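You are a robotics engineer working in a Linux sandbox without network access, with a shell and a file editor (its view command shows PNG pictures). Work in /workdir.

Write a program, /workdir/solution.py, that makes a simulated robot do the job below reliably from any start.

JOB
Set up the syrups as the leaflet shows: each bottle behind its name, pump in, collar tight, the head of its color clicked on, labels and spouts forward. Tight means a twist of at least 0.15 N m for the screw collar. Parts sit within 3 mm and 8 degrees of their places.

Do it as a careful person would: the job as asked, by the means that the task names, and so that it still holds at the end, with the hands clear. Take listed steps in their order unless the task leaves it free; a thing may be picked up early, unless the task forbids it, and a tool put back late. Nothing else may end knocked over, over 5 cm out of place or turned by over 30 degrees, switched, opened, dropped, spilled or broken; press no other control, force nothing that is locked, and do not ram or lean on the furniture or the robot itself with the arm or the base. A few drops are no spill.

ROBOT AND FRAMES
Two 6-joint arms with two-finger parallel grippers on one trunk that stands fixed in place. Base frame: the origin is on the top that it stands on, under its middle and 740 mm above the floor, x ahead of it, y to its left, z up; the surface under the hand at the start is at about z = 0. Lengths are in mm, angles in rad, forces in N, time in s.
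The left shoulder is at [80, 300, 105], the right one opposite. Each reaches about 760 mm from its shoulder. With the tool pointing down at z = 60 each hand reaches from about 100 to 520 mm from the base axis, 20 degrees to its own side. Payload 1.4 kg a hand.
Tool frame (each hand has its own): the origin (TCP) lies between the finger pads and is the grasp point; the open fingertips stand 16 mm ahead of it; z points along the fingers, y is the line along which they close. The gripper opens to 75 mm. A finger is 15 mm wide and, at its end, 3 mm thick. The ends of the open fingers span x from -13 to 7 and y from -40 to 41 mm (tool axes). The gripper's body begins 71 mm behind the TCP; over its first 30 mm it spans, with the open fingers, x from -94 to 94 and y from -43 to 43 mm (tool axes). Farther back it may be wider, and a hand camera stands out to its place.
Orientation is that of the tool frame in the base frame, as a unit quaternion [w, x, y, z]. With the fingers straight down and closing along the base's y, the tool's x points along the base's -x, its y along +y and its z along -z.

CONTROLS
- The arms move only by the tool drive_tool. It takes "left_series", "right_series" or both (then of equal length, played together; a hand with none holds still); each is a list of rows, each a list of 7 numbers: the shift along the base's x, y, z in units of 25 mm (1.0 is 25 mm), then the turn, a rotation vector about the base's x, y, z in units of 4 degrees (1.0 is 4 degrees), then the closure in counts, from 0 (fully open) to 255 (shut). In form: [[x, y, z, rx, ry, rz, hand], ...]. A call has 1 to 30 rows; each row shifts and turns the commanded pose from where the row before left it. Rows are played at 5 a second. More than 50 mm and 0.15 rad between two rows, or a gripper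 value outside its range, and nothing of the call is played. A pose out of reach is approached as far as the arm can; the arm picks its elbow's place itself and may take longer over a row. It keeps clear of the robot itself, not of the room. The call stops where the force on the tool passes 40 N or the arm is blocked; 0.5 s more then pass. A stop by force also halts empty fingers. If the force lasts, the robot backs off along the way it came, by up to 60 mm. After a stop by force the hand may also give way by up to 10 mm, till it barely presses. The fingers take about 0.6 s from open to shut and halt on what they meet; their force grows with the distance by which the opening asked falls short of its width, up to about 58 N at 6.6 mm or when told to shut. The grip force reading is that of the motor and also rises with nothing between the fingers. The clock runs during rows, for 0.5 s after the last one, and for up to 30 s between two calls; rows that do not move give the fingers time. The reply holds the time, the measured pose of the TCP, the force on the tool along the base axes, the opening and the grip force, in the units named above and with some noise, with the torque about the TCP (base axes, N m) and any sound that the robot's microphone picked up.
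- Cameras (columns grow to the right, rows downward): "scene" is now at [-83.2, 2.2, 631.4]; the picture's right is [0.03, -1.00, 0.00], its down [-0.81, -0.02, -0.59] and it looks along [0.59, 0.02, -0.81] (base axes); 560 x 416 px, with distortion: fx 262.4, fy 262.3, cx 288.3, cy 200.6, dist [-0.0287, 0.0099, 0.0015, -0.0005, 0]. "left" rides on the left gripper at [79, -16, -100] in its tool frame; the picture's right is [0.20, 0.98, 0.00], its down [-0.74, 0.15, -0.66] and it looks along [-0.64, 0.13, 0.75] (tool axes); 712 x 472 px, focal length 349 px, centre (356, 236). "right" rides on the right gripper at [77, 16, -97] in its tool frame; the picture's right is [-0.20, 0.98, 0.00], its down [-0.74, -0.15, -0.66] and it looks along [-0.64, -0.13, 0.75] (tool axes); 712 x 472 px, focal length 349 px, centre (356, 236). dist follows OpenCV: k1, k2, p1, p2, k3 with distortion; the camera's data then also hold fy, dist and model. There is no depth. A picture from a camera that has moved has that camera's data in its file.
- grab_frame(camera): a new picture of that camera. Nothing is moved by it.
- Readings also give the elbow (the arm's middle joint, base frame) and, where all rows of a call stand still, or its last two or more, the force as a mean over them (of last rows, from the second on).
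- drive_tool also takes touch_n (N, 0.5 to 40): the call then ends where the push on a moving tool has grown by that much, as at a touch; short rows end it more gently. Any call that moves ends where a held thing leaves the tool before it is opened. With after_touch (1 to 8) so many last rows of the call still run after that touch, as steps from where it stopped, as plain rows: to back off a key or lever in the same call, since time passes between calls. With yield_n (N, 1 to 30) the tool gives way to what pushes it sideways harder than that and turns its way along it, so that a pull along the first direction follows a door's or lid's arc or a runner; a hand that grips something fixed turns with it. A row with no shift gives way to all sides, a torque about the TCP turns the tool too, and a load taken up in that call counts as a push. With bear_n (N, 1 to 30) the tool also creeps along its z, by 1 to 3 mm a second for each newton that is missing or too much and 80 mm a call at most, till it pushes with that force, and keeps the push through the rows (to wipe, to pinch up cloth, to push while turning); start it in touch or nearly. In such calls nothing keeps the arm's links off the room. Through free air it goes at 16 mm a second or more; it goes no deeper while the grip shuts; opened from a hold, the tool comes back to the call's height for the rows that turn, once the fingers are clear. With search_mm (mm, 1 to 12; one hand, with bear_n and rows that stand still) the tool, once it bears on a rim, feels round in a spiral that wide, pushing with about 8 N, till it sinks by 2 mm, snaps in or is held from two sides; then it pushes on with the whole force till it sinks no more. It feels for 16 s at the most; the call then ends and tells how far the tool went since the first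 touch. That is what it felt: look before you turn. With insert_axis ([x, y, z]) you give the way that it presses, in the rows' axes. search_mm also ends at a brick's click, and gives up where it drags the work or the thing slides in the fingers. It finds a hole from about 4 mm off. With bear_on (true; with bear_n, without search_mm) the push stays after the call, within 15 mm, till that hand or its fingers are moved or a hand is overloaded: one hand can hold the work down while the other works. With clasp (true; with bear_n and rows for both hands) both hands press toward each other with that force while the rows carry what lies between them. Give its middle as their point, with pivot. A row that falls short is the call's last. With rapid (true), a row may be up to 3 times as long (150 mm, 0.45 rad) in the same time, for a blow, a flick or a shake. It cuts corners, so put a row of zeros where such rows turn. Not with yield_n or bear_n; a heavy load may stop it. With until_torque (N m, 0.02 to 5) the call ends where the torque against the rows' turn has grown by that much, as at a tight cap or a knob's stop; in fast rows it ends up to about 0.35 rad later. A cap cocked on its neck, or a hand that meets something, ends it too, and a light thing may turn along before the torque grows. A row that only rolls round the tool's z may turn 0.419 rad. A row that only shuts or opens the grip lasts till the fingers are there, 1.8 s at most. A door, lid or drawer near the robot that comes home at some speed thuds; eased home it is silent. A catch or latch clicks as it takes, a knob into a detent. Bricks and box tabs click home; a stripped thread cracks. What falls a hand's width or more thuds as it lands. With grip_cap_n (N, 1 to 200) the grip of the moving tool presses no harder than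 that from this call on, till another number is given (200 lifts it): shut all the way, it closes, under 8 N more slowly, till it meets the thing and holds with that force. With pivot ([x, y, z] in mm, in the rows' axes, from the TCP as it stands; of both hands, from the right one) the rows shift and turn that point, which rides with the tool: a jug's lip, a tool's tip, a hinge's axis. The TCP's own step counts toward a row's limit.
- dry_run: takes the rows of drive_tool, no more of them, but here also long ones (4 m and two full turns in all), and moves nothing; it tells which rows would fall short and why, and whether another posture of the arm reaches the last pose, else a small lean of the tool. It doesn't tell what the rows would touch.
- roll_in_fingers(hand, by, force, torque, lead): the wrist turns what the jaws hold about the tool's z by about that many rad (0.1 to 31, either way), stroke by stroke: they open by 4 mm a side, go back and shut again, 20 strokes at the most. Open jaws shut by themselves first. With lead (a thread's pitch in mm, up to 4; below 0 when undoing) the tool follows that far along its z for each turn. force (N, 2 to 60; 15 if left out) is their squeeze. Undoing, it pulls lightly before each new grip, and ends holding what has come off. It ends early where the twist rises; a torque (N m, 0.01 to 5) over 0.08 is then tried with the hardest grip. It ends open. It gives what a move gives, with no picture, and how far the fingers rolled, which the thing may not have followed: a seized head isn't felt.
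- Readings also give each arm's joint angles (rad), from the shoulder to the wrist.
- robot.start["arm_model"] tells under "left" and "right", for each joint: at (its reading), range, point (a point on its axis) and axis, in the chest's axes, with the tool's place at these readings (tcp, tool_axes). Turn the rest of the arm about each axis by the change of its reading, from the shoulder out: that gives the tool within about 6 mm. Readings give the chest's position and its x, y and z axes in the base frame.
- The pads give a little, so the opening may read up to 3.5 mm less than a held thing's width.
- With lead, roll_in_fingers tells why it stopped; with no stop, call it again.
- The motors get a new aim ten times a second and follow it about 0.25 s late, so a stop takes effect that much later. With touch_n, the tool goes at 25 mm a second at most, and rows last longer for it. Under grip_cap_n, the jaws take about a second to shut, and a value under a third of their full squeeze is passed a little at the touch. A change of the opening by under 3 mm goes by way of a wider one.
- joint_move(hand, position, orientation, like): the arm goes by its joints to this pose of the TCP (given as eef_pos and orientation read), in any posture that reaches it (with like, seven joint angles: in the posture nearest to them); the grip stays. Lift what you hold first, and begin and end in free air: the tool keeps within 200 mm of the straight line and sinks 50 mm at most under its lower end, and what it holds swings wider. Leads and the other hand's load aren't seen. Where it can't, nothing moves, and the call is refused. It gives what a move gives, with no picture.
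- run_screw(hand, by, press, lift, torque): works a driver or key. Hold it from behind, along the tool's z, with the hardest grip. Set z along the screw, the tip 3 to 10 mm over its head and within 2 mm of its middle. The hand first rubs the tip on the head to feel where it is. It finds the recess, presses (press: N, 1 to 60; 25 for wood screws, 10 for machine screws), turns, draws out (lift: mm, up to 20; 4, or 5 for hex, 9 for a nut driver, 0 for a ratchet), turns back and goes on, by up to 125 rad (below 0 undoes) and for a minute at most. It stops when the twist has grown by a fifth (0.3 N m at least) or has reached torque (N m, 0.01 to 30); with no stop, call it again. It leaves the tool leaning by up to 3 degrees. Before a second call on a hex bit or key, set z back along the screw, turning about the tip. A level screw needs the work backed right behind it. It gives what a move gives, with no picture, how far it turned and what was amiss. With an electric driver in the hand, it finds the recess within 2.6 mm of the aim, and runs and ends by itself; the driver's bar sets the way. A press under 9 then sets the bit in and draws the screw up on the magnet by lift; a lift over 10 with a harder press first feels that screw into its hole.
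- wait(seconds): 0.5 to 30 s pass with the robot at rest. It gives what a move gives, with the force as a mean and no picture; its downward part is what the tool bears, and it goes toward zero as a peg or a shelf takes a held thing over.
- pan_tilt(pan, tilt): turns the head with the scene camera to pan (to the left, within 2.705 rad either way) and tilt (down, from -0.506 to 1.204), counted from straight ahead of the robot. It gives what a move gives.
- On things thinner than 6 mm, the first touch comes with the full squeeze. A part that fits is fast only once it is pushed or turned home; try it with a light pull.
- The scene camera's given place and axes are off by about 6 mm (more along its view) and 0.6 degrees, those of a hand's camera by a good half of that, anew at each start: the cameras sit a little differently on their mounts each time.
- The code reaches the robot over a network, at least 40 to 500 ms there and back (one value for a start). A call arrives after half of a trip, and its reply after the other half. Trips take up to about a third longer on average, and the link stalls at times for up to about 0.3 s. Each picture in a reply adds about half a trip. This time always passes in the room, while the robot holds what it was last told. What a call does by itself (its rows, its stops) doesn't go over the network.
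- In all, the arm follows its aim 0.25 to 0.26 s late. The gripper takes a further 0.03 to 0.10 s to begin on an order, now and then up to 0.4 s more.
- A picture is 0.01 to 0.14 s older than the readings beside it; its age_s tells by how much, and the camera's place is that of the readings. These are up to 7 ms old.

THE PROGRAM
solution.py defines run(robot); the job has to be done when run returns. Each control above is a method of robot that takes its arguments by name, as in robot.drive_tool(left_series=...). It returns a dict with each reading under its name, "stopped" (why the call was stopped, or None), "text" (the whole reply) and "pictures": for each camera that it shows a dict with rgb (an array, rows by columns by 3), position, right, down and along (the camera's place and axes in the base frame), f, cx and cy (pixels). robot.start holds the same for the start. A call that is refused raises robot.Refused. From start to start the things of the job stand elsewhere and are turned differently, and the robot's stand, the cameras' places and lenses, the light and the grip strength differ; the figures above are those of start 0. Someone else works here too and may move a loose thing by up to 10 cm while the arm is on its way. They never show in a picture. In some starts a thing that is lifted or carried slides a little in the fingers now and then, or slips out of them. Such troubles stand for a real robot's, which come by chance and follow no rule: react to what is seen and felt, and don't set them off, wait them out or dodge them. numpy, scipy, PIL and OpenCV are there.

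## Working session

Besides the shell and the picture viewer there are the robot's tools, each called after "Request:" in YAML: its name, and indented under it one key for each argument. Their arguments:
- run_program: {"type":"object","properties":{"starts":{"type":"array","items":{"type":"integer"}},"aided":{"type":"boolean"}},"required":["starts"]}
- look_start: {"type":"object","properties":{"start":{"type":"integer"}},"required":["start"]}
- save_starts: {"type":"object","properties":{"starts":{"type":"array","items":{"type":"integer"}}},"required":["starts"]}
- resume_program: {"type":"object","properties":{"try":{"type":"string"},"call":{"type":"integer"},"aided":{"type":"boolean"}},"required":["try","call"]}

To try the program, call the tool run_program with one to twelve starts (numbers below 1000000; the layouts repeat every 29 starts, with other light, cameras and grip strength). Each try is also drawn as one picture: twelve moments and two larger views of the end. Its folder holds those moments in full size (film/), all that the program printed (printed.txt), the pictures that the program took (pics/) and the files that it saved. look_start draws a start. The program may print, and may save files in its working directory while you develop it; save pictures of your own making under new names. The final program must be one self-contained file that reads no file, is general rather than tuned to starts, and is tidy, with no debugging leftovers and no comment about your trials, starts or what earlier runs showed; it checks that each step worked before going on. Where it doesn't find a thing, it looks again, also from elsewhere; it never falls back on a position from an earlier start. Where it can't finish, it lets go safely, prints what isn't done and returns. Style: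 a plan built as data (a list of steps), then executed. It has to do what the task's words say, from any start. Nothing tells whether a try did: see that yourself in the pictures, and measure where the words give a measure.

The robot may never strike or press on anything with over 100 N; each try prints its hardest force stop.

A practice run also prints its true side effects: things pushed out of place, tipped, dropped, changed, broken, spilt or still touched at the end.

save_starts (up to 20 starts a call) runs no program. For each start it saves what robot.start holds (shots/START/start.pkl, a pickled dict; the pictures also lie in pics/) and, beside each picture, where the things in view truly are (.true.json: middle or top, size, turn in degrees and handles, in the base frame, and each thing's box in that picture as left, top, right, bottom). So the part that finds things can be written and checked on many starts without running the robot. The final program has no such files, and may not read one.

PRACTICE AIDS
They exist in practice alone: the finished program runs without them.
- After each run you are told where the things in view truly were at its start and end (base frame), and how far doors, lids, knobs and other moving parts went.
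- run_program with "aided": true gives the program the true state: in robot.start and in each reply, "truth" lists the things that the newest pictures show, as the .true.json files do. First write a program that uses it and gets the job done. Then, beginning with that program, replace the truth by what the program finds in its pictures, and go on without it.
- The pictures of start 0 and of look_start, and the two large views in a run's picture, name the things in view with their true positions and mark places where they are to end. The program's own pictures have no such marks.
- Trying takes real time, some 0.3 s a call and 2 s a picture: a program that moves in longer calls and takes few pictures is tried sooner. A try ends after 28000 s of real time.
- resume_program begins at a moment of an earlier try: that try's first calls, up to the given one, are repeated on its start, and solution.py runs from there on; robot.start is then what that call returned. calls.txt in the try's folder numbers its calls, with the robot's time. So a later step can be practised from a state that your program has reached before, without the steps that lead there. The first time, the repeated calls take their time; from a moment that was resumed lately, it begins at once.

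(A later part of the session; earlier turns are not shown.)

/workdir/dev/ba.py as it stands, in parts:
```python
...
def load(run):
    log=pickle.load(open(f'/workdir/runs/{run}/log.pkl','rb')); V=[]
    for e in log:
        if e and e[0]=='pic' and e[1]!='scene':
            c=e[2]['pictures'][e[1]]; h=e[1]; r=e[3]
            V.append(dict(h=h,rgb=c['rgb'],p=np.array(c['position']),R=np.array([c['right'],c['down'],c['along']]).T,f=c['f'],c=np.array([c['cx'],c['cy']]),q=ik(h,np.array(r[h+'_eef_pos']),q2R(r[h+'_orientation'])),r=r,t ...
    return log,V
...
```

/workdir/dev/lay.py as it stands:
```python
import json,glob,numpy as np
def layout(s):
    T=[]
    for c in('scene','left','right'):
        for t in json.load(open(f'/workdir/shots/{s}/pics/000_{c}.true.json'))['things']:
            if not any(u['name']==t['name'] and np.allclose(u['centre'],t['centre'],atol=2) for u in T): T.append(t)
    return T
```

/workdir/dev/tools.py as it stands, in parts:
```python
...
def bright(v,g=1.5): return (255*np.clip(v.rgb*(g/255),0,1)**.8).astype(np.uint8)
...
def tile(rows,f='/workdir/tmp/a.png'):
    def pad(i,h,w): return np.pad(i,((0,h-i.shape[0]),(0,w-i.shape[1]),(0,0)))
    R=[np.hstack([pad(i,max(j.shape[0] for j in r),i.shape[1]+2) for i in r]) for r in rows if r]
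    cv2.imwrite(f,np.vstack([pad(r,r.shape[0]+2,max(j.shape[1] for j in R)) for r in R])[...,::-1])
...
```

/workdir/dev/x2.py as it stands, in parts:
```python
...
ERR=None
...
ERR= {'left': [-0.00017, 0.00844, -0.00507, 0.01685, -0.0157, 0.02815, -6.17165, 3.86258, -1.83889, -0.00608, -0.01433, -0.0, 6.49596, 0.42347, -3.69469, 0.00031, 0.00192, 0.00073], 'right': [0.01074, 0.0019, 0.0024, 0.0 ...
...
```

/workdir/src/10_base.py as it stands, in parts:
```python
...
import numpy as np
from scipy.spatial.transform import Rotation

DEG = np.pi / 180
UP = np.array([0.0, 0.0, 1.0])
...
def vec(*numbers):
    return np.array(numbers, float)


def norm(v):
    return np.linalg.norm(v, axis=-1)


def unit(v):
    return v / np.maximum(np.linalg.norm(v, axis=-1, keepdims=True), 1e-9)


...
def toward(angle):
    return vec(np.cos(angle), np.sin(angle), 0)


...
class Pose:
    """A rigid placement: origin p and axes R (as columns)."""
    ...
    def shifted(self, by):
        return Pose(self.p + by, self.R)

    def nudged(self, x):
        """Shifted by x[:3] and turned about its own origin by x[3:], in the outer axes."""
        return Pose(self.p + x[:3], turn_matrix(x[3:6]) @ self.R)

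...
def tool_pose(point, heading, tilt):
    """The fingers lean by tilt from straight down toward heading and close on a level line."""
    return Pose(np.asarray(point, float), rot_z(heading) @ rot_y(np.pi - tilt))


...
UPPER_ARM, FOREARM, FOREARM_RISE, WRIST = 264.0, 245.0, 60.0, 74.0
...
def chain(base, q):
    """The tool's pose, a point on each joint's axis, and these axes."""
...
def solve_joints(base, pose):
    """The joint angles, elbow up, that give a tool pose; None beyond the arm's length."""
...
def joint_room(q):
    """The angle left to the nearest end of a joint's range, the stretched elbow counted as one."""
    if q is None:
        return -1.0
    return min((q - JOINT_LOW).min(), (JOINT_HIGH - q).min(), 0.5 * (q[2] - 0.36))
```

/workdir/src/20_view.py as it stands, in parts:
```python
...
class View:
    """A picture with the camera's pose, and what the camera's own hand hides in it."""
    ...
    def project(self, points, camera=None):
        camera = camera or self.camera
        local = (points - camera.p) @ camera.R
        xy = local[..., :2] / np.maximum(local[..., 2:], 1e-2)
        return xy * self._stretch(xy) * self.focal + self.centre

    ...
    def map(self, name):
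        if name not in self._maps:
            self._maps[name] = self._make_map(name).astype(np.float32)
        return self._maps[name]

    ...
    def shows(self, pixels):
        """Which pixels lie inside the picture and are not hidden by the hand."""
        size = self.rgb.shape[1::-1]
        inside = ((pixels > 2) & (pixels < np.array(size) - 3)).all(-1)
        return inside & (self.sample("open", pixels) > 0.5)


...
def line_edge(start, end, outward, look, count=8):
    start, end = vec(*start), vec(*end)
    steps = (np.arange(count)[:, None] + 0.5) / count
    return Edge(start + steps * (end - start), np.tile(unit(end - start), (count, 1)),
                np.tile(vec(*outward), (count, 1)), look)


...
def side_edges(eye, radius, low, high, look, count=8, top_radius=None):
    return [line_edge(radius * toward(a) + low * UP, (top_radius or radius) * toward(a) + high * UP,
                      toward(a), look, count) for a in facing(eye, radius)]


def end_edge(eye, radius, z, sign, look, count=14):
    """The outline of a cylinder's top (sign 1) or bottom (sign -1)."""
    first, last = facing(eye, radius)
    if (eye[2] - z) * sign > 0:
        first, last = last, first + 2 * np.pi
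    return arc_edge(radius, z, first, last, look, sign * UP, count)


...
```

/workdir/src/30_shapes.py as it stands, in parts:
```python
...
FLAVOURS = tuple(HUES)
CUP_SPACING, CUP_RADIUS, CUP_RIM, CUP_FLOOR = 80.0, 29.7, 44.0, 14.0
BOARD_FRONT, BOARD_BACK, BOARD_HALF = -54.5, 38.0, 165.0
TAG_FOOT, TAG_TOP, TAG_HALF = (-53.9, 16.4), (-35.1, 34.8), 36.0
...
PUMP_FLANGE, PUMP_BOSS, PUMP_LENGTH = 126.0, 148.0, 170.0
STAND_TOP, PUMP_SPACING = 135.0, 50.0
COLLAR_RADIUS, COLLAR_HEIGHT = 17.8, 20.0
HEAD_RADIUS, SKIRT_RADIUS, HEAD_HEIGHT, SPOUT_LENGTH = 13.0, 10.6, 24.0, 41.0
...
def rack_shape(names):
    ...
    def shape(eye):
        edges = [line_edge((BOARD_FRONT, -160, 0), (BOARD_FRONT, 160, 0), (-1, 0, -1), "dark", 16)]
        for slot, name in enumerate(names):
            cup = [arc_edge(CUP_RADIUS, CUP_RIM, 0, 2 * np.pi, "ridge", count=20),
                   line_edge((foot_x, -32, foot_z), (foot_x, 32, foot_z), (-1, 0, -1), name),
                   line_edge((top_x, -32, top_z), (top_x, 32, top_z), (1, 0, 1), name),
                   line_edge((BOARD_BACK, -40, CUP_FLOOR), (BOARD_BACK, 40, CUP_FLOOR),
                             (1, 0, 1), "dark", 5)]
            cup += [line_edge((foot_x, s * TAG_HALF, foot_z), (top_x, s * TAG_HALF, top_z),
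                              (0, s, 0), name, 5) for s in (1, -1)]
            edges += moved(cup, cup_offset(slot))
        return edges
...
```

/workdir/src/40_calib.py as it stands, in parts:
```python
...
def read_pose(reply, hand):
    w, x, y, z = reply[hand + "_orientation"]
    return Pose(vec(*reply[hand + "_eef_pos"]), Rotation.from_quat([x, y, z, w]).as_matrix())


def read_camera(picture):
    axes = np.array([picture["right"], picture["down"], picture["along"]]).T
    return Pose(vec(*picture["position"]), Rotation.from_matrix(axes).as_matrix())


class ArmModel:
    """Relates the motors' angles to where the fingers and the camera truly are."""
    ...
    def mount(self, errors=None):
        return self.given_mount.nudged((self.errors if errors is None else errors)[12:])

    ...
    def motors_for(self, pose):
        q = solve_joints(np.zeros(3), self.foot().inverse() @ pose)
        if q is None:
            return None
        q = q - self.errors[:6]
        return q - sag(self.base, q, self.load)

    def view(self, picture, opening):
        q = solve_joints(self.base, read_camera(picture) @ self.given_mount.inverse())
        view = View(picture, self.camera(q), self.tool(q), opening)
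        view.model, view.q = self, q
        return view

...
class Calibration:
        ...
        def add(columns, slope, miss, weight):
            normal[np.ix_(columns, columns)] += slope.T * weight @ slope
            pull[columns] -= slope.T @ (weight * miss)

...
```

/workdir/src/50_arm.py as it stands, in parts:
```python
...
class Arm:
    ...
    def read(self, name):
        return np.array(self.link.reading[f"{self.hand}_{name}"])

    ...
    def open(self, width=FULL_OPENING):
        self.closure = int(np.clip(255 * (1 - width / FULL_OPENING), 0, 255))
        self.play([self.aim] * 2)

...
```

View /workdir/tmp/a.png

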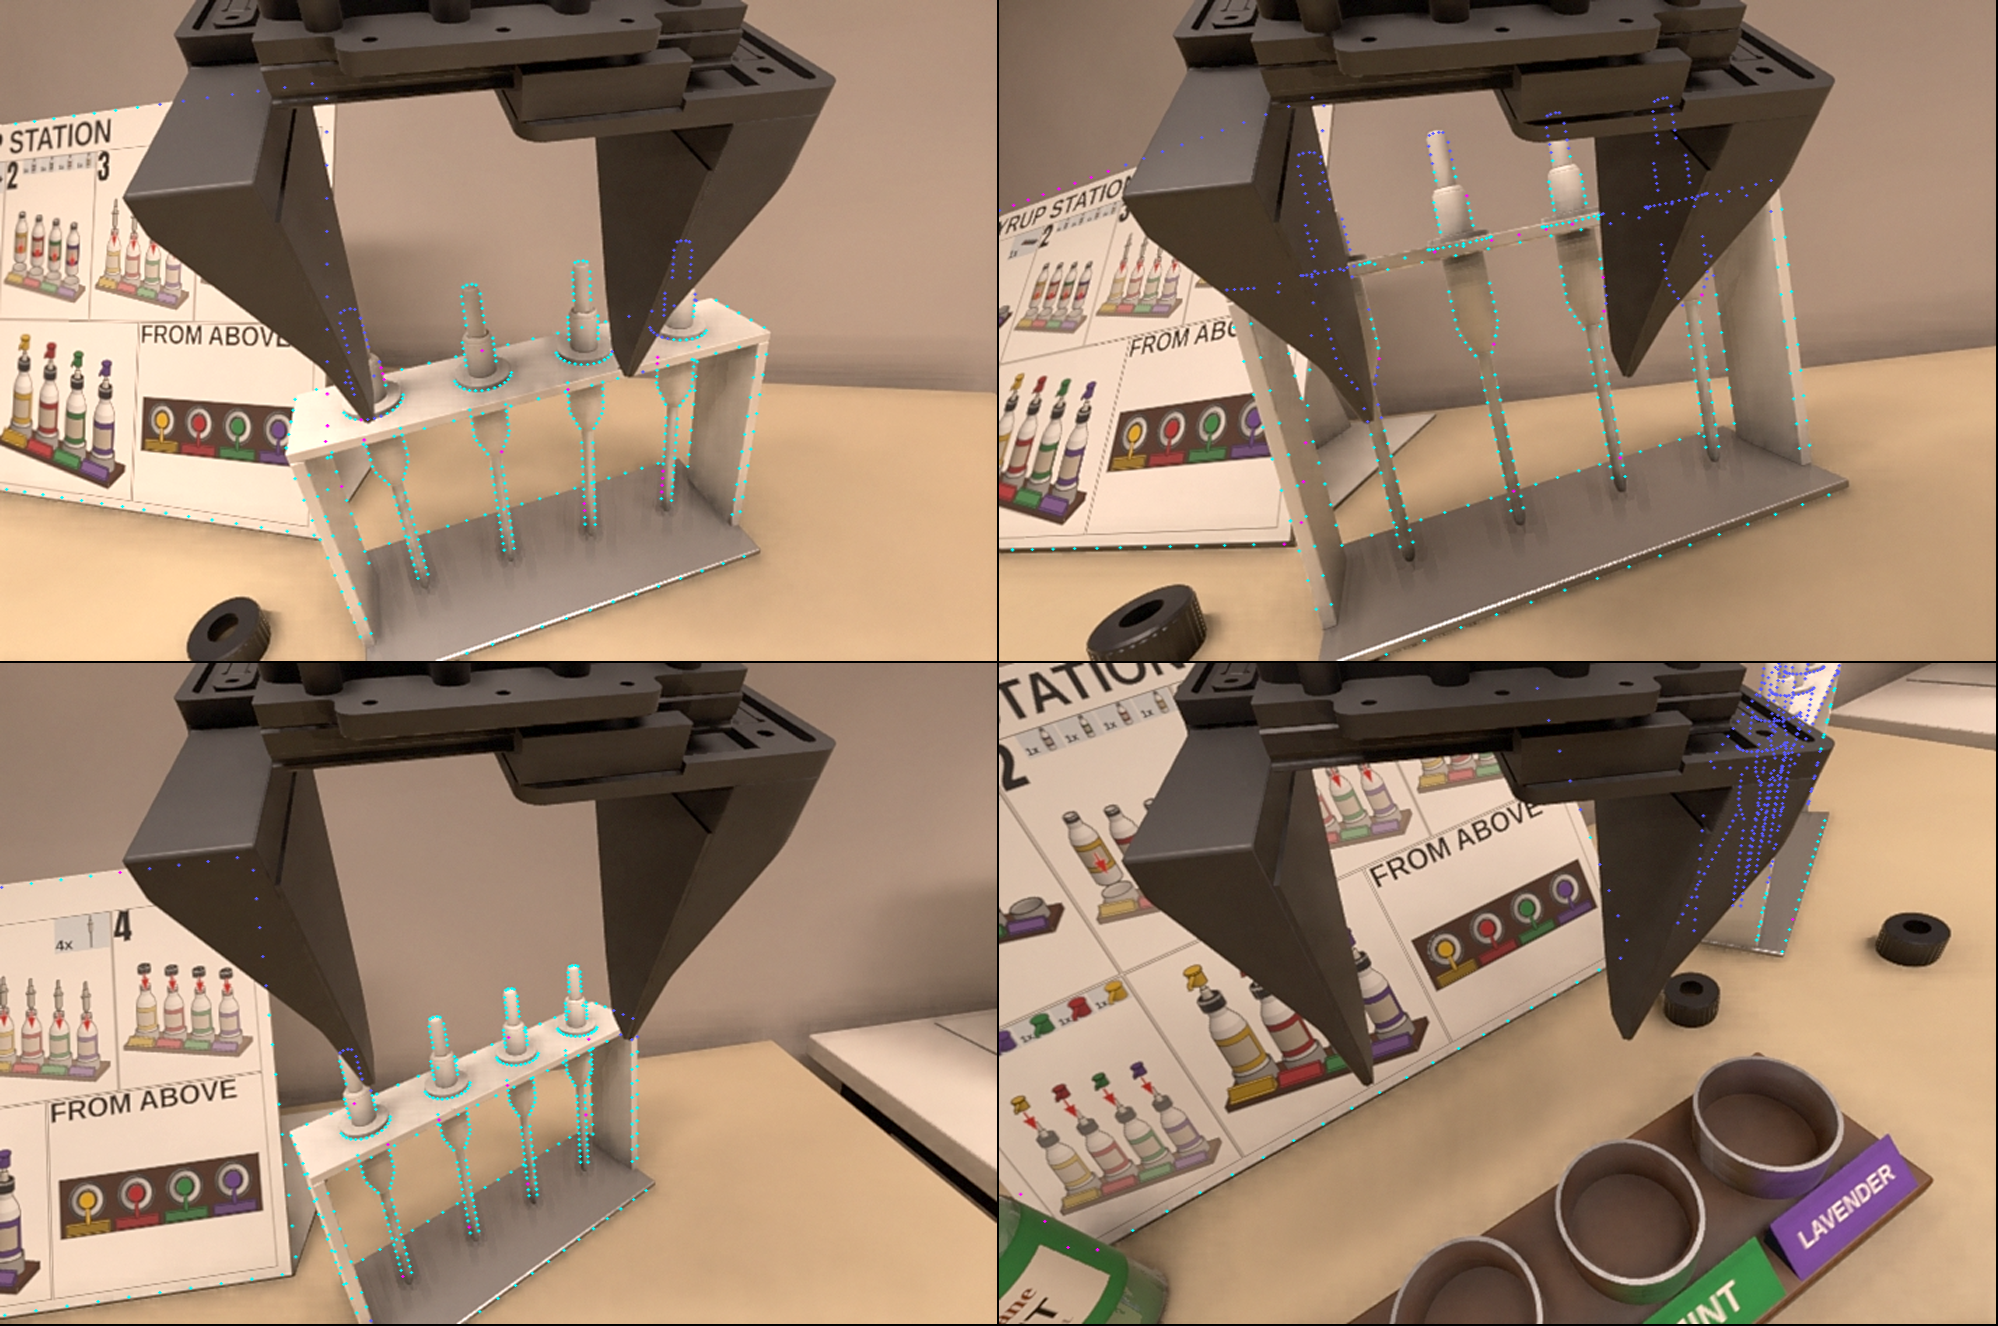

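```bash
cd /workdir; python3 - <<'E'
s=open('src/30_shapes.py').read()
s=s.replace('''CUP_SPACING, CUP_RADIUS, CUP_RIM, CUP_FLOOR = 80.0, 29.7, 44.0, 14.0
BOARD_FRONT, BOARD_BACK, BOARD_HALF = -54.5, 38.0, 165.0''','''CUP_SPACING, CUP_RADIUS, CUP_RIM, CUP_FLOOR = 80.0, 29.7, 44.0, 16.0
BOARD_FRONT, BOARD_BACK, BOARD_HALF, BOARD_TOP = -54.5, 38.0, 165.0, 14.0''')
s=s.replace("(BOARD_BACK, -40, CUP_FLOOR), (BOARD_BACK, 40, CUP_FLOOR)","(BOARD_BACK, -40, BOARD_TOP), (BOARD_BACK, 40, BOARD_TOP)")
s=s.replace('''STAND_TOP, PUMP_SPACING = 135.0, 50.0
''','''STAND_TOP, STAND_HALF, SHELF_HALF, TRAY_HALF, PUMP_SPACING = 135.0, 110.3, 22.0, 39.0, 50.0
LEAFLET_HALF, LEAFLET_DEPTH, LEAFLET_HEIGHT = 210.0, 150.0, 264.0
''')
s=s.rstrip('\n')+'''


def pump_shape(eye):
    parts = ((2.9, 3, 75, 14, None), (2.9, 77, 90, 4, 8.6), (8.6, 91, 122, 7, None),
             (6.85, 131, 146, 5, None), (3.9, 152, 168, 6, None))
    return [edge for radius, low, high, count, top_radius in parts
            for edge in side_edges(eye, radius, low, high, "any", count, top_radius)] + [
        end_edge(eye, 13.2, PUMP_FLANGE + 0.4, -1, "any"), end_edge(eye, 2.9, PUMP_LENGTH, 1, "any", 3)]


def stand_shape(eye):
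    near = 1 if eye[0] > 0 else -1
    tray, shelf = near * TRAY_HALF, near * SHELF_HALF
    edges = [line_edge((x, -104, z), (x, 104, z), (x, 0, up), "any", 12) for x, z, up in (
        (tray, 0, -40), (-tray, 5, 40), (shelf, STAND_TOP - 4.3, -20), (-shelf, STAND_TOP, 20))]
    for side in (1, -1):
        outer, inner, out = side * STAND_HALF, side * (STAND_HALF - 5.3), (0, side, 0)
        far = outer if eye[1] * side > STAND_HALF else inner
        edges += [line_edge((shelf, outer, STAND_TOP), (-shelf, outer, STAND_TOP), out, "any", 4),
                  line_edge((shelf, outer, 8), (shelf, outer, 128), out, "any"),
                  line_edge((shelf, inner, 8), (shelf, inner, 128), out, "any"),
                  line_edge((-shelf, far, 8), (-shelf, far, 105), out, "any")]
    return edges


def leaflet_shape(eye):
    half, depth, height = LEAFLET_HALF, LEAFLET_DEPTH, LEAFLET_HEIGHT
    return [line_edge((0, -half, 3), (0, half, 3), (-1, 0, -1), "any", 16),
            line_edge((depth, -half, height), (depth, half, height), UP, "any", 16)] + [
        line_edge((0, y, 3), (depth, y, height), (0, y, 0), "any", 14) for y in (half, -half)]


'''
open('src/30_shapes.py','w').write(s)
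E
cat > src/45_space.py <<'E'
# ------------------------------------------------------------------ solids

@dataclass(frozen=True)
class Block:
    """A prism about its middle: half its sizes, and the radius of its upright edges."""
    pose: Pose
    half: np.ndarray
    rounding: float = 0.0

    def placed(self, pose):
        return Block(pose @ self.pose, self.half, self.rounding)


def box(x, y, z):
    low, high = np.array([x, y, z], float).T
    return Block(Pose((low + high) / 2), (high - low) / 2)


def drum(radius, low, high, x=0.0, y=0.0):
    return Block(Pose(vec(x, y, (low + high) / 2)), vec(radius, radius, (high - low) / 2), radius)


def outline_spheres(blocks):
    """Small spheres (x, y, z, radius) spread over the blocks' sides."""
    ring = np.array([toward(a) for a in np.arange(6) * np.pi / 3])
    points = np.vstack([block.pose(ring * block.half + z * UP) for block in blocks
                        for z in np.linspace(-1, 1, int(block.half[2] / 11) + 2) * block.half[2]])
    return np.column_stack([points, np.full(len(points), 2.0)])


class Solids:
    """Blocks and spheres, packed for many questions at once."""

    def __init__(self, blocks, spheres=()):
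        self.middles = np.array([b.pose.p for b in blocks], np.float32)
        self.axes = np.array([b.pose.R for b in blocks], np.float32)
        self.halves = np.array([b.half for b in blocks], np.float32)[:, None]
        self.roundings = np.array([b.rounding for b in blocks], np.float32)[:, None]
        self.spheres = np.reshape(spheres, (-1, 4))

    def _local(self, points):
        return (np.asarray(points, np.float32) - self.middles[:, None]) @ self.axes

    def distance(self, points):
        """From each point to the nearest solid; below zero inside."""
        x, y, z = np.moveaxis(abs(self._local(points)) - self.halves, 2, 0)

        def outside(a, b):
            return np.hypot(np.maximum(a, 0), np.maximum(b, 0)) + np.minimum(np.maximum(a, b), 0)

        nearest = outside(outside(x + self.roundings, y + self.roundings) - self.roundings, z).min(0)
        return np.minimum(nearest, sphere_distance(points, self.spheres))

    def hide(self, view, points):
        """Which points lie behind or in a solid, as seen from a view's camera."""
        eye = view.camera.p
        start = self._local(eye[None])
        ray = self._local(points) - start
        ray[abs(ray) < 1e-4] = 1e-4
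        a, b = (-self.halves - start) / ray, (self.halves - start) / ray
        enter, leave = np.maximum(np.minimum(a, b).max(2), 0), np.minimum(np.maximum(a, b).min(2), 1)
        flat = ray[..., :2]
        closest = np.clip(-(start[..., :2] * flat).sum(2) / (flat ** 2).sum(2), enter, leave)
        in_drum = norm(start[..., :2] + closest[..., None] * flat) < self.roundings
        hidden = ((enter < leave) & (in_drum | (self.roundings == 0))).any(0)
        ray, centres = points - eye, self.spheres[:, None, :3] - eye
        closest = np.clip((centres * ray).sum(2) / (ray ** 2).sum(1), 0, 1)
        return hidden | (norm(centres - closest[..., None] * ray) < self.spheres[:, 3:] + 2).any(0)


def sphere_distance(points, spheres):
    if not len(spheres):
        return np.full(len(points), 1e3)
    return (cdist(points, spheres[:, :3]) - spheres[:, 3]).min(1)


# Spheres (x, y, z, radius) in the tool frame; a finger's y counts from its inner face.
FINGER_SPHERES = np.array([
    (3, 1.5, 13, 3), (-4, 1.5, 13, 3), (2, 2, 4, 4), (-9, 2, 4, 4),
    (1, 3, -6, 5), (-9, 3, -6, 5), (-19, 2, -6, 5), (-1, 5, -18, 7), (-14, 4, -18, 7), (-28, 3, -18, 7),
    (-3, 9, -33, 10), (-20, 7, -33, 10), (-38, 5, -33, 10),
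    (-6, 13, -52, 14), (-30, 12, -52, 14), (-55, 10, -52, 14), (-74, 10, -63, 13)])
PALM_SPHERES = np.array([(x, y, -74, 16) for x in (-7, -31, -55, -79) for y in (-35, -12, 12, 35)]
                        + [(-44, 0, z, 35) for z in (-105, -135, -170)]
                        + [(x, 0, -100, 16) for x in (0, 22, 44)], float)
FINGERTIPS = 8          # the first spheres of a body, which may come close to the table
UPPER_ARM_SPHERES = 5   # its last ones


def body_spheres(model, q, opening):
    """The true pose of the tool, and spheres that hold the whole arm."""
    tool, (_, shoulder, elbow, wrist, hand, _), axes = chain(np.zeros(3), q + model.errors[:6])
    finger = FINGER_SPHERES + (0, opening / 2, 0, 0)
    camera = model.mount()([(x, y, -10) for x in (-10, 10) for y in (-10, 10)])
    on_tool = np.vstack([np.stack([finger, finger * (1, -1, 1, 1)], 1).reshape(-1, 4), PALM_SPHERES,
                         np.column_stack([camera, [15] * 4])])
    rise = elbow + FOREARM_RISE * unit(np.cross(wrist - elbow, axes[2]))
    links = ([(hand - 48 * axes[4], 36), (wrist, 46), ((wrist + hand) / 2 - 30 * axes[4], 38)]
             + [(wrist + t * (rise - wrist), 40) for t in (0.2, 0.4, 0.6, 0.8)] + [(elbow, 62)]
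             + [(shoulder + t * (elbow - shoulder), 42) for t in (0, 0.2, 0.4, 0.6, 0.8)])
    foot = model.foot()
    centres = foot(np.vstack([tool(on_tool[:, :3]), [centre for centre, _ in links]]))
    return foot @ tool, np.column_stack([centres, np.r_[on_tool[:, 3], [r for _, r in links]]])


HAND_SPHERES = 2 * len(FINGER_SPHERES) + len(PALM_SPHERES) + 4
JOINT_TRAVEL = vec(420, 420, 380, 240, 190, 110)    # about how far a joint moves the hand, mm a radian
FLIGHT_MARGIN = 24.0


def leaned_to_reach(model, pose, room=4 * DEG):
    """The pose with its fingers leaned away from the shoulder just enough to be in reach."""
    axis = unit(np.cross(pose.p - model.base, UP))
    for lean in np.arange(0, 75, 4) * DEG:
        leaned = pose.nudged(np.r_[0, 0, 0, lean * axis])
        if joint_room(model.motors_for(leaned)) > room:
            return leaned
    return None


class Space:
    """The room that an arm has among solids. load: the blocks it holds, in its tool frame."""

    def __init__(self, model, solids, opening, load=(), most_lean=np.pi):
        self.model, self.solids, self.opening = model, solids, opening
        self.load = outline_spheres(load) if load else np.zeros((0, 4))
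        self.load_up = load[0].pose.R[:, 2] if load else UP
        self.most_lean = most_lean

    def gaps(self, q):
        """The clearance of each sphere of the arm and its load."""
        tool, spheres = body_spheres(self.model, q, self.opening)
        upper_arm = spheres[-UPPER_ARM_SPHERES:]
        spheres = np.vstack([spheres[:HAND_SPHERES], np.c_[tool(self.load[:, :3]), self.load[:, 3]],
                             spheres[HAND_SPHERES:-UPPER_ARM_SPHERES], upper_arm[3:]])
        gaps = self.solids.distance(spheres[:, :3])
        gaps[FINGERTIPS:] = np.minimum(gaps, spheres[:, 2])[FINGERTIPS:]
        carried = HAND_SPHERES + len(self.load)
        gaps[:carried] = np.minimum(gaps[:carried], sphere_distance(spheres[:carried, :3], upper_arm))
        upset = (tool.R @ self.load_up)[2] < np.cos(self.most_lean) - 1e-6
        return gaps - spheres[:, 3] - 1e3 * upset

    def gaps_at(self, poses):
        """The least clearances over some poses, and the least room of the joints."""
        angles = [self.model.motors_for(pose) for pose in poses]
        room = min(map(joint_room, angles))
        return (np.min([self.gaps(q) for q in angles], 0) if room > 0 else vec(-1e3)), room

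    def _waypoint(self, start, goal, random):
        share = np.clip(random.uniform(-0.3, 1.3), 0, 1)
        pose = self.model.tool(start + share * (goal - start))
        size = random.choice([0.3, 0.6, 1.2])
        back = unit((self.model.base - pose.p) * (1, 1, 0)) * random.uniform(-20, 150)
        shift = back + np.r_[random.normal(0, 45, 2), random.uniform(-30, 190)]
        pose = pose.nudged(size * np.r_[shift, 0, 0, random.normal(0, 0.4)])
        pose = leaned_to_reach(self.model, pose, 2 * DEG)
        return None if pose is None else self.model.motors_for(pose)

    def route(self, start, goal):
        """Closely spaced joint angles from start to goal that keep clear of everything; or None."""
        ends = [(q, self.gaps(q) - 1.5) for q in (start, goal)]

        def free(q):
            needed = np.min([gaps + 0.12 * norm((q - end) * JOINT_TRAVEL) for end, gaps in ends], 0)
            return (self.gaps(q) >= np.minimum(needed, margin)).all()

        def leg(a, b):
            return np.linspace(a, b, int(norm((b - a) * JOINT_TRAVEL) / 14) + 2)[1:]

        random, nodes = np.random.default_rng(0), [start, goal]
        for margin, count in ((FLIGHT_MARGIN, 0), (FLIGHT_MARGIN, 120), (12, 250)):
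            nodes += [q for q in (self._waypoint(start, goal, random) for _ in range(count))
                      if q is not None and free(q)]
            lengths, passed = cdist(nodes * JOINT_TRAVEL, nodes * JOINT_TRAVEL) + 25, set()
            lengths **= 1.1
            for _ in range(500):
                before = dijkstra(lengths, indices=1, return_predecessors=True)[1]
                if before[0] < 0:
                    break
                legs = [(0, before[0])]
                while legs[-1][1] != 1:
                    legs.append((legs[-1][1], before[legs[-1][1]]))
                for a, b in set(legs) - passed:
                    if all(map(free, random.permutation(leg(nodes[a], nodes[b])))):
                        passed.add((a, b))
                    else:
                        lengths[a, b] = lengths[b, a] = 0
                if passed.issuperset(legs):
                    return np.vstack([leg(nodes[a], nodes[b]) for a, b in legs])
        return None


E
sed -i 's/^from scipy.spatial.transform import Rotation/from scipy.sparse.csgraph import dijkstra\nfrom scipy.spatial.distance import cdist\nfrom scipy.spatial.transform import Rotation/' src/10_base.py
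cat > tmp/f.py <<'E'
exec(open('/workdir/dev/tools.py').read())
g={};exec(open('dev/x2.py').read(),g);ERR,S0=g['ERR'],g['START0']
M={h:ArmModel(S0,h) for h in('left','right')}
for h in M:M[h].errors=np.array(ERR[h])
ims=[]
for run in('009','012','015','017'):
    log=pickle.load(open(f'runs/{run}_start0/log.pkl','rb'))
    for i,(n,k,r) in enumerate(log):
        if 'clock' in r: last=r
        if n=='grab_frame': print(run,i,k['camera'],end='; ')
        if n=='grab_frame' and (run,i) in [tuple([a[:3],int(a[4:])]) for a in sys.argv[1:]]:
            c=k['camera'];p=r['pictures'][c]
            v=M[c].view(p,last[c+'_gripper_width']) if c!='scene' else View(p,read_camera(p).shifted(vec(-8,7,0)))
            im=bright(v,1.3).copy()
            for h in M:
                if h==c: continue
                _,sp=body_spheres(M[h],solve_joints(M[h].base,read_pose(last,h)),last[h+'_gripper_width'])
                for s in sp:
                    d=(s[:3]-v.camera.p)@v.camera.R[:,2]
                    if d>40: cv2.circle(im,tuple(v.project(s[:3]).astype(int)),int(s[3]*v.focal[0]/d),(0,255,255),1)
            ims.append(cv2.resize(im if c=='scene' else im[::-1,::-1],(900,600)))
if ims: tile([ims[k:k+2] for k in range(0,len(ims),2)])
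E
python3 tmp/f.py
```

```text
009 5 left; 009 12 left; 009 16 right; 009 17 left; 009 25 right; 009 28 left; 009 32 right; 009 39 right; 009 41 right; 009 45 left; 009 46 right; 009 48 left; 009 61 left; 009 64 right; 009 65 left; 009 68 right; 009 72 right; 009 74 right; 009 76 right; 009 81 left; 009 82 right; 012 3 right; 012 8 right; 012 10 right; 012 17 left; 012 18 right; 012 22 right; 012 24 right; 012 38 left; 012 39 right; 015 9 right; 015 17 right; 015 19 right; 015 28 left; 015 29 right; 015 31 left; 017 10 left; 017 12 right; 017 13 scene; 017 16 left; 017 19 left; 017 29 left; 017 33 left; 017 37 left; 017 41 left; 017 45 left; 017 49 left; 017 51 left; 017 52 scene; 
```

```bash
cd /workdir; rm -f tmp/a.png; python3 tmp/f.py 009_16 009_45 009_81 015_28 017_13 017_10 >/dev/null
```

```text
(no output)
```

View /workdir/tmp/a.png

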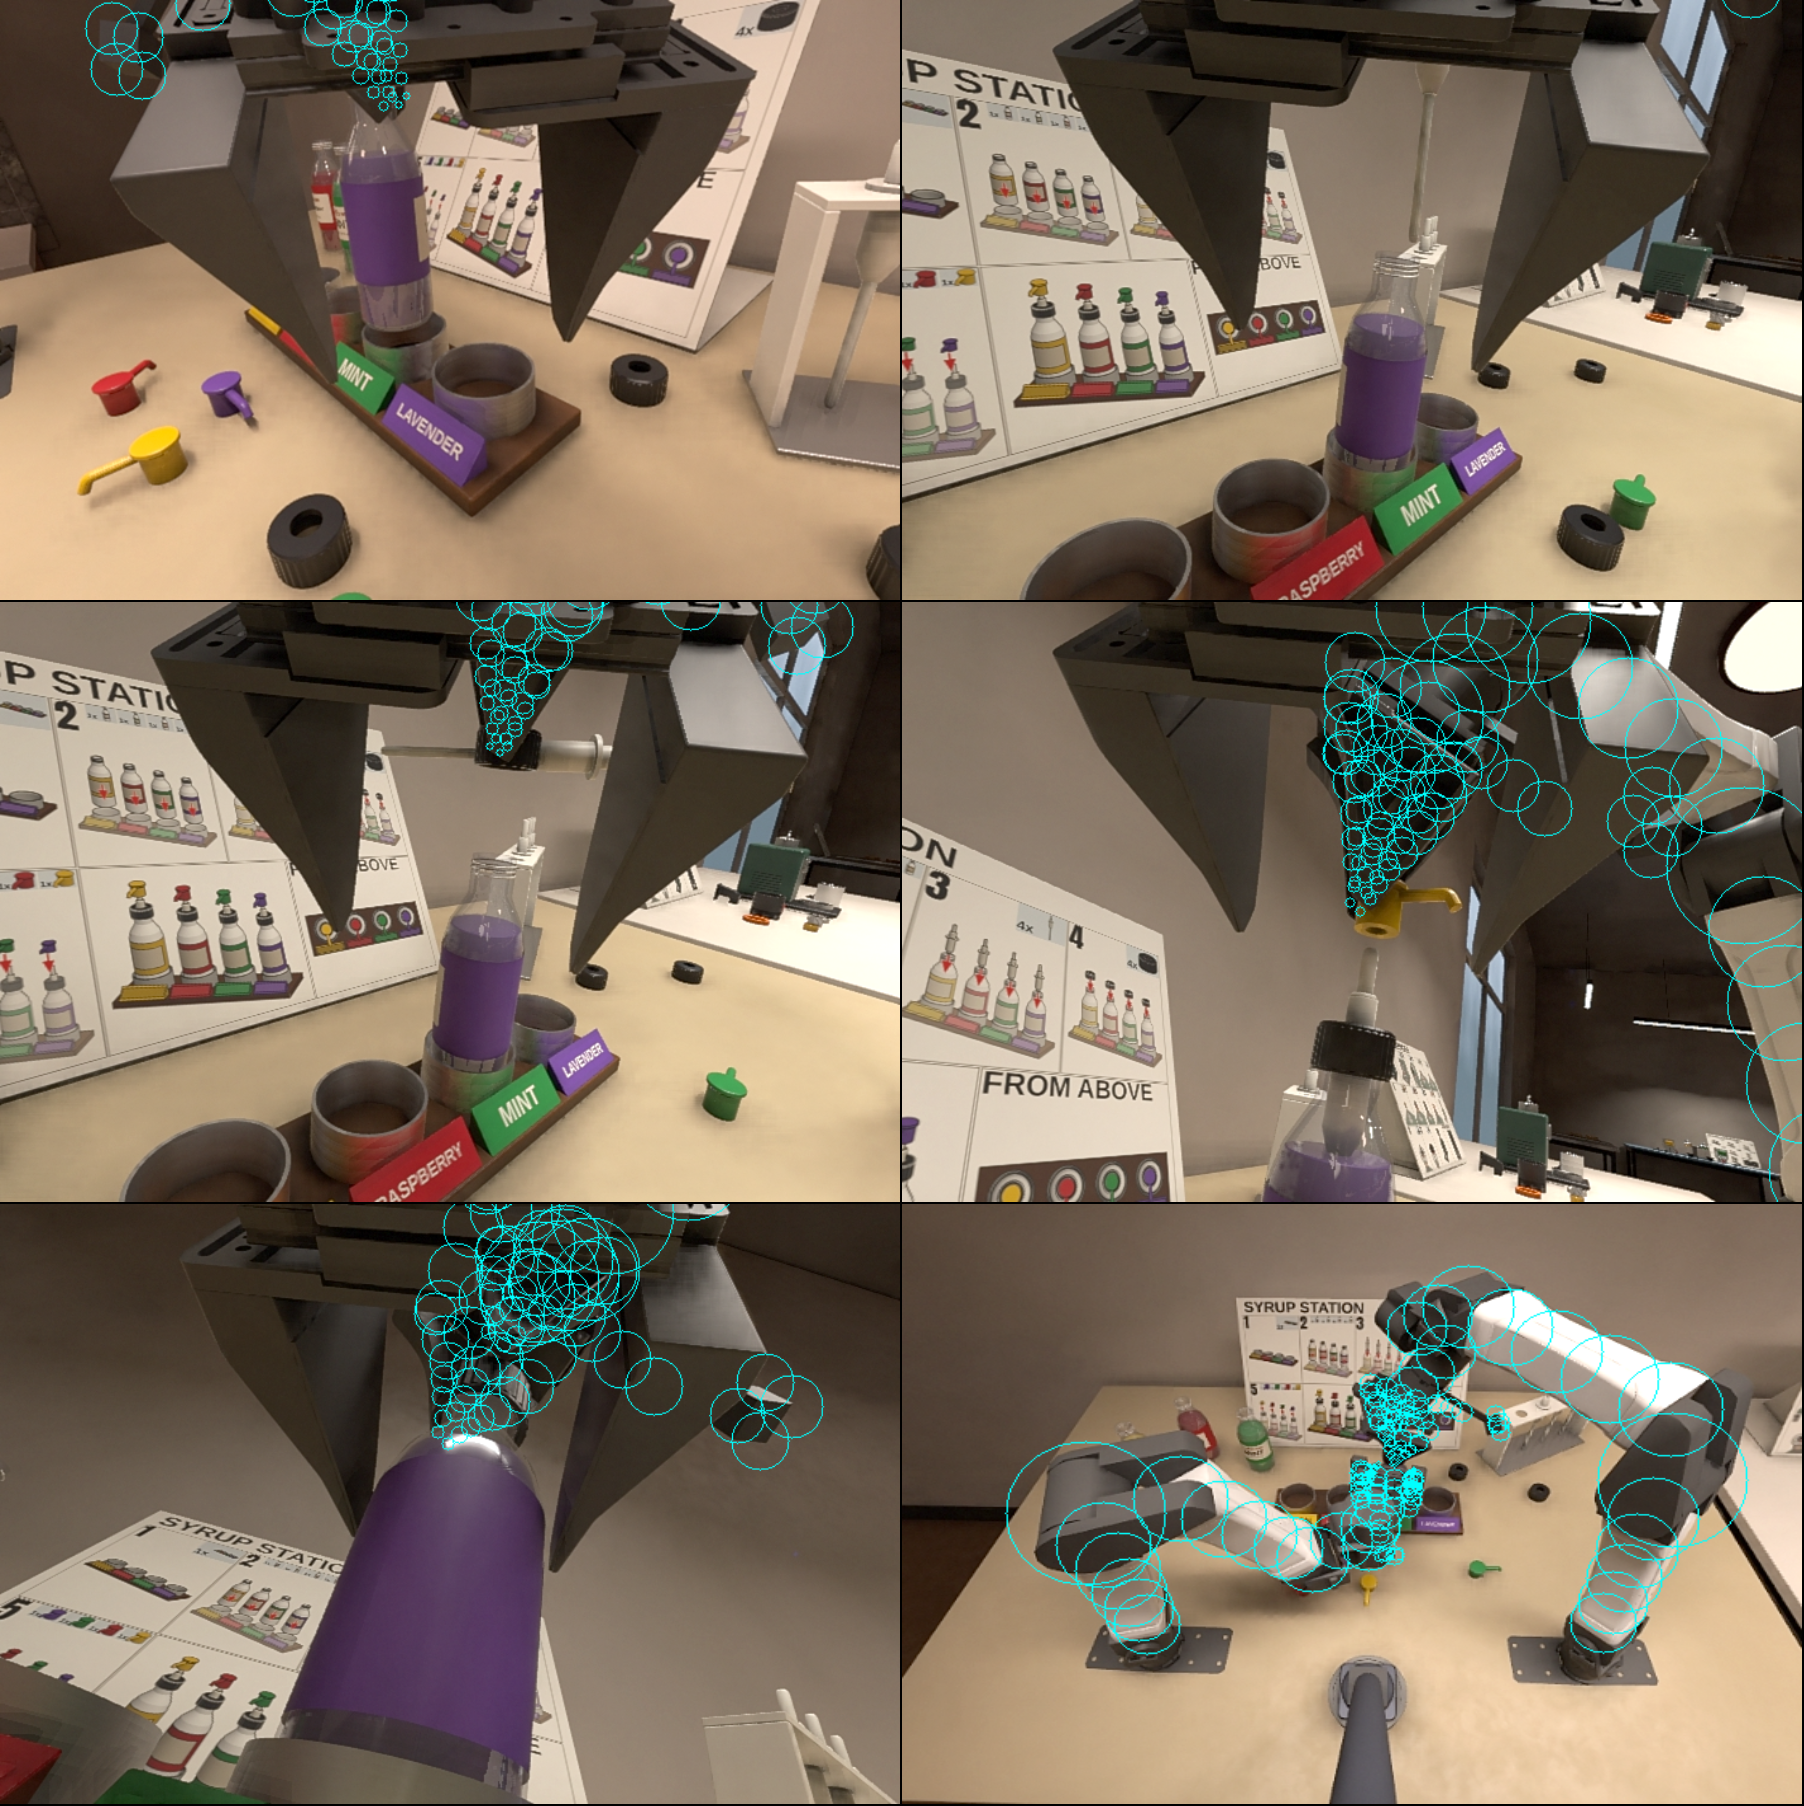

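```bash
cd /workdir; python3 - <<'E'
s=open('src/45_space.py').read()
s=s.replace("[(x, 0, -100, 16) for x in (0, 22, 44)]","[(x, 0, -98, 16) for x in (0, 24, 48)]")
s=s.replace('''    camera = model.mount()([(x, y, -10) for x in (-10, 10) for y in (-10, 10)])
''','')
s=s.replace("np.column_stack([camera, [15] * 4])])","np.r_[model.mount()((0, 0, -12)), 22]])")
s=s.replace('''[(hand - 48 * axes[4], 36), (wrist, 46), ((wrist + hand) / 2 - 30 * axes[4], 38)]
             + [(wrist + t * (rise - wrist), 40) for t in (0.2, 0.4, 0.6, 0.8)]''','''[(hand - 52 * axes[4], 40), (wrist, 46), ((wrist + hand) / 2 - 38 * axes[4], 42)]
             + [(wrist + t * (rise - wrist), 38 + 8 * t) for t in (0.2, 0.4, 0.6, 0.8, 0.95)]''')
s=s.replace("len(PALM_SPHERES) + 4","len(PALM_SPHERES) + 1")
open('src/45_space.py','w').write(s)
E
cat > tmp/f.py <<'E'
exec(open('/workdir/dev/tools.py').read());exec(open('dev/lay.py').read())
st=pickle.load(open('shots/0/start.pkl','rb'))
M={h:ArmModel(st,h) for h in('left','right')}
SV=((45,190,0,0),(12,150,0,0),(-20,200,0,15),(-50,150,0,-10),(-72,270,0,0),(-62,380,0,-75),(-52,400,0,75),(-48,400,28,30),(-25,330,0,-70),(-15,320,22,0),(15,340,0,-55),(40,390,0,-85),(20,200,25,-25))
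V=[]
for h,s in(('left',1),('right',-1)):
    m=M[h]
    for b,r,t,roll in SV:
        p=leaned_to_reach(m,tool_pose(m.base*(1,1,0)+r*toward(s*b*DEG)+235*UP,s*(b+roll)*DEG,t*DEG))
        q=m.motors_for(p);_,sp=body_spheres(m,q,75)
        if s==1: print(b,r,p.p,(q/DEG).round(),'low',(sp[:-6,2]-sp[:-6,3]).min().round(),'xmax',(sp[:,0]+sp[:,3]).max().round(),'ymax',(sp[:,1]+sp[:,3]).max().round(),'xmin',(sp[:,0]-sp[:,3]).min().round(),'self',(sphere_distance(sp[:HAND_SPHERES,:3],sp[-5:])-sp[:HAND_SPHERES,3]).min().round())
        V.append(View(st['pictures'][h],m.camera(q),m.tool(q),75))
G=np.stack(np.meshgrid(np.arange(650,60,-50),np.arange(600,-601,-50),[10],indexing='ij'),-1)[:,:,0]
print(sum(v.shows(v.project(G))&(norm(G-v.camera.p)<600) for v in V))
E
python3 tmp/f.py
```

```text
45 190 [194.35 434.35 235.  ] [ 45. -24.  97.  82.   0.  -0.] low 221.0 xmax 271.0 ymax 511.0 xmin -63.0 self 60.0
12 150 [206.72 331.19 235.  ] [ 12. -35. 103.  83.  -0.  -0.] low 221.0 xmax 265.0 ymax 398.0 xmin -135.0 self 47.0
-20 200 [247.94 231.6  235.  ] [-16. -22.  96.  81.   2. -12.] low 217.0 xmax 312.0 ymax 384.0 xmin -78.0 self 76.0
-50 150 [156.42 185.09 235.  ] [-54. -35. 103.  83.  -2.   6.] low 218.0 xmax 223.0 ymax 470.0 xmin -79.0 self 44.0
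-72 270 [143.43  43.21 235.  ] [-72.  -4.  82.  81.  -0.   0.] low 222.0 xmax 217.0 ymax 362.0 xmin -2.0 self 85.0
-62 380 [238.4  -35.52 235.  ] [-69.  13.  66.  80.  -3.  68.] low 210.0 xmax 295.0 ymax 323.0 xmin 25.0 self 189.0
-52 400 [306.26 -15.2  235.  ] [-45.  18.  59.  82.   2. -69.] low 210.0 xmax 391.0 ymax 328.0 xmin 32.0 self 199.0
-48 400 [327.65   2.74 235.  ] [-51.  21.  55.  80. -15. -30.] low 223.0 xmax 389.0 ymax 326.0 xmin 31.0 self 155.0
-25 330 [359.08 160.54 235.  ] [-33.   3.  78.  79.  -3.  62.] low 210.0 xmax 405.0 ymax 345.0 xmin 25.0 self 170.0
-15 320 [369.1  217.18 235.  ] [-15.   5.  74.  79.   0.   0.] low 222.0 xmax 438.0 ymax 351.0 xmin 37.0 self 100.0
15 340 [388.41 388.   235.  ] [ 8.  7. 72. 80. -2. 49.] low 211.0 xmax 463.0 ymax 443.0 xmin 38.0 self 143.0
40 390 [358.76 550.69 235.  ] [33. 14. 66. 80. -3. 78.] low 210.0 xmax 439.0 ymax 598.0 xmin 35.0 self 204.0
20 200 [247.94 368.4  235.  ] [ 24. -21.  96.  83.  12.  27.] low 221.0 xmax 307.0 ymax 434.0 xmin -71.0 self 68.0
[[ 2  3  3  4  5  6  7  8  7  8  7  7  8  7  7  8  7  8  7  6  5  4  3  3  2]
 [ 3  4  5  7  6  8  8  9 10 11  8  9 11  8  8 11 10  9  8  9  6  7  5  4  3]
 [ 3  7  7  7  7  8 10  9 10 12 12 16 14 16 12 12 10  9  9  8  7  7  7  6  3]
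 [ 4  5  7  7  8  8  9 10 11 14 15 18 18 18 15 14 11 10  9  8  8  7  7  5  4]
 [ 5  5  5  6 10  8  8 11 10 15 18 18 18 18 18 13 11  9  8  9 10  6  5  5  5]
 [ 4  5  5  5  7  8  9 11 11 13 13 12 10 13 12 13 11 11  8  8  7  5  5  5  4]
 [ 3  4  5  6  6  6  7 10  8 10  9 10 10 10  9 10  8 10  7  6  6  6  5  4  3]
 [ 3  3  4  6  4  4  4  5  5  6  6  7  8  7  6  6  5  5  4  4  4  6  4  3  3]
 [ 2  2  2  1  1  2  2  2  4  6  6  8  7  8  6  6  4  2  2  2  0  1  2  2  2]
 [ 2  2  1  1  1  2  2  2  3  4  7  6  8  6  7  4  3  2  2  2  1  1  1  2  2]
 [ 1  1  0  0  1  1  1  3  3  4  4  6  7  6  4  4  3  3  1  1  1  0  0  1  1]
 [ 1  0  0  0  1  2  2  3  4  3  4  5  4  5  4  3  4  3  2  2  1  0  0  0  1]]
```

```bash
cd /workdir; sed -i 's/^SV=.*/SV=((40,390,0,-85),(55,220,0,-105),(30,170,0,0),(5,200,0,80),(-10,160,0,-10),(-50,150,0,-10),(-50,230,0,105),(-52,400,0,75),(-62,380,0,-75),(-48,400,28,30),(-40,440,58,10),(-15,340,0,-90),(0,350,48,-20))/' tmp/f.py; python3 tmp/f.py
```

```text
40 390 [358.76 550.69 235.  ] [33. 14. 66. 80. -3. 78.] low 210.0 xmax 439.0 ymax 598.0 xmin 35.0 self 204.0
55 220 [186.19 480.21 235.  ] [ 39. -25. 102.  83.  -5.  90.] low 209.0 xmax 270.0 ymax 526.0 xmin -73.0 self 132.0
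30 170 [207.22 385.   235.  ] [ 30. -27.  99.  84.   0.   0.] low 221.0 xmax 281.0 ymax 460.0 xmin -91.0 self 52.0
5 200 [259.24 317.43 235.  ] [ 22. -28. 103.  82.   7. -64.] low 207.0 xmax 305.0 ymax 413.0 xmin -99.0 self 123.0
-10 160 [217.57 272.22 235.  ] [-14. -33. 102.  82.  -2.   7.] low 218.0 xmax 278.0 ymax 391.0 xmin -127.0 self 48.0
-50 150 [156.42 185.09 235.  ] [-54. -35. 103.  83.  -2.   6.] low 218.0 xmax 223.0 ymax 470.0 xmin -79.0 self 44.0
-50 230 [207.84 123.81 235.  ] [-35. -23. 101.  82.   5. -91.] low 209.0 xmax 288.0 ymax 411.0 xmin -71.0 self 138.0
-52 400 [306.26 -15.2  235.  ] [-45.  18.  59.  82.   2. -69.] low 210.0 xmax 391.0 ymax 328.0 xmin 32.0 self 199.0
-62 380 [238.4  -35.52 235.  ] [-69.  13.  66.  80.  -3.  68.] low 210.0 xmax 295.0 ymax 323.0 xmin 25.0 self 189.0
-48 400 [327.65   2.74 235.  ] [-51.  21.  55.  80. -15. -30.] low 223.0 xmax 389.0 ymax 326.0 xmin 31.0 self 155.0
-40 440 [397.06  17.17 235.  ] [-44.  -2.  98.  26. -12.  -7.] low 202.0 xmax 432.0 ymax 354.0 xmin 6.0 self 232.0
-15 340 [388.41 212.   235.  ] [-24.   5.  75.  83.  -2.  82.] low 212.0 xmax 434.0 ymax 344.0 xmin 36.0 self 187.0
0 350 [410. 300. 235.] [  7. -11.  99.  47.  20.  19.] low 224.0 xmax 442.0 ymax 377.0 xmin -34.0 self 158.0
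[[ 1  1  3  3  3  3  4  5  6  6  7  9  9  9  7  7  6  5  4  3  3  3  3  1  1]
 [ 2  3  2  3  5  6  6  6  8  7  6  7  8  7  7  7  8  6  6  6  5  4  2  3  2]
 [ 3  5  4  4  5  8  8  6  7  9  8  9  9  9  8  9  7  6  7  8  5  4  4  5  3]
 [ 4  4  4  5  7  7  8  8  8  8  9 12 12 12  9  9  8  8  8  7  7  5  4  4  4]
 [ 5  5  5  5  9  7  7  9  9  8 12 12 12 12 12  8 10  8  7  8  9  5  5  5  5]
 [ 4  5  5  6  8  9 10  8 10 11 10  9 10 10  9 11 10  8  9  9  8  6  5  5  4]
 [ 3  4  5  7  8  8  7  6  7  9  9  9 10  9  9  8  7  6  7  8  8  7  5  4  3]
 [ 3  3  4  5  6  5  5  4  8  8  8  8  6  8  8  8  8  4  4  5  6  5  4  3  3]
 [ 3  3  3  3  2  2  2  3  6  6  6  6  3  6  6  6  5  3  2  2  1  3  3  3  3]
 [ 1  2  2  3  3  3  3  2  5  5  7  6  4  6  7  5  5  2  3  3  3  3  2  2  1]
 [ 1  1  2  2  3  4  4  4  4  4  4  4  6  4  4  4  4  4  4  4  3  2  2  1  1]
 [ 1  0  1  2  4  4  4  3  3  2  3  4  6  4  3  2  3  3  3  4  4  2  1  0  1]]
```

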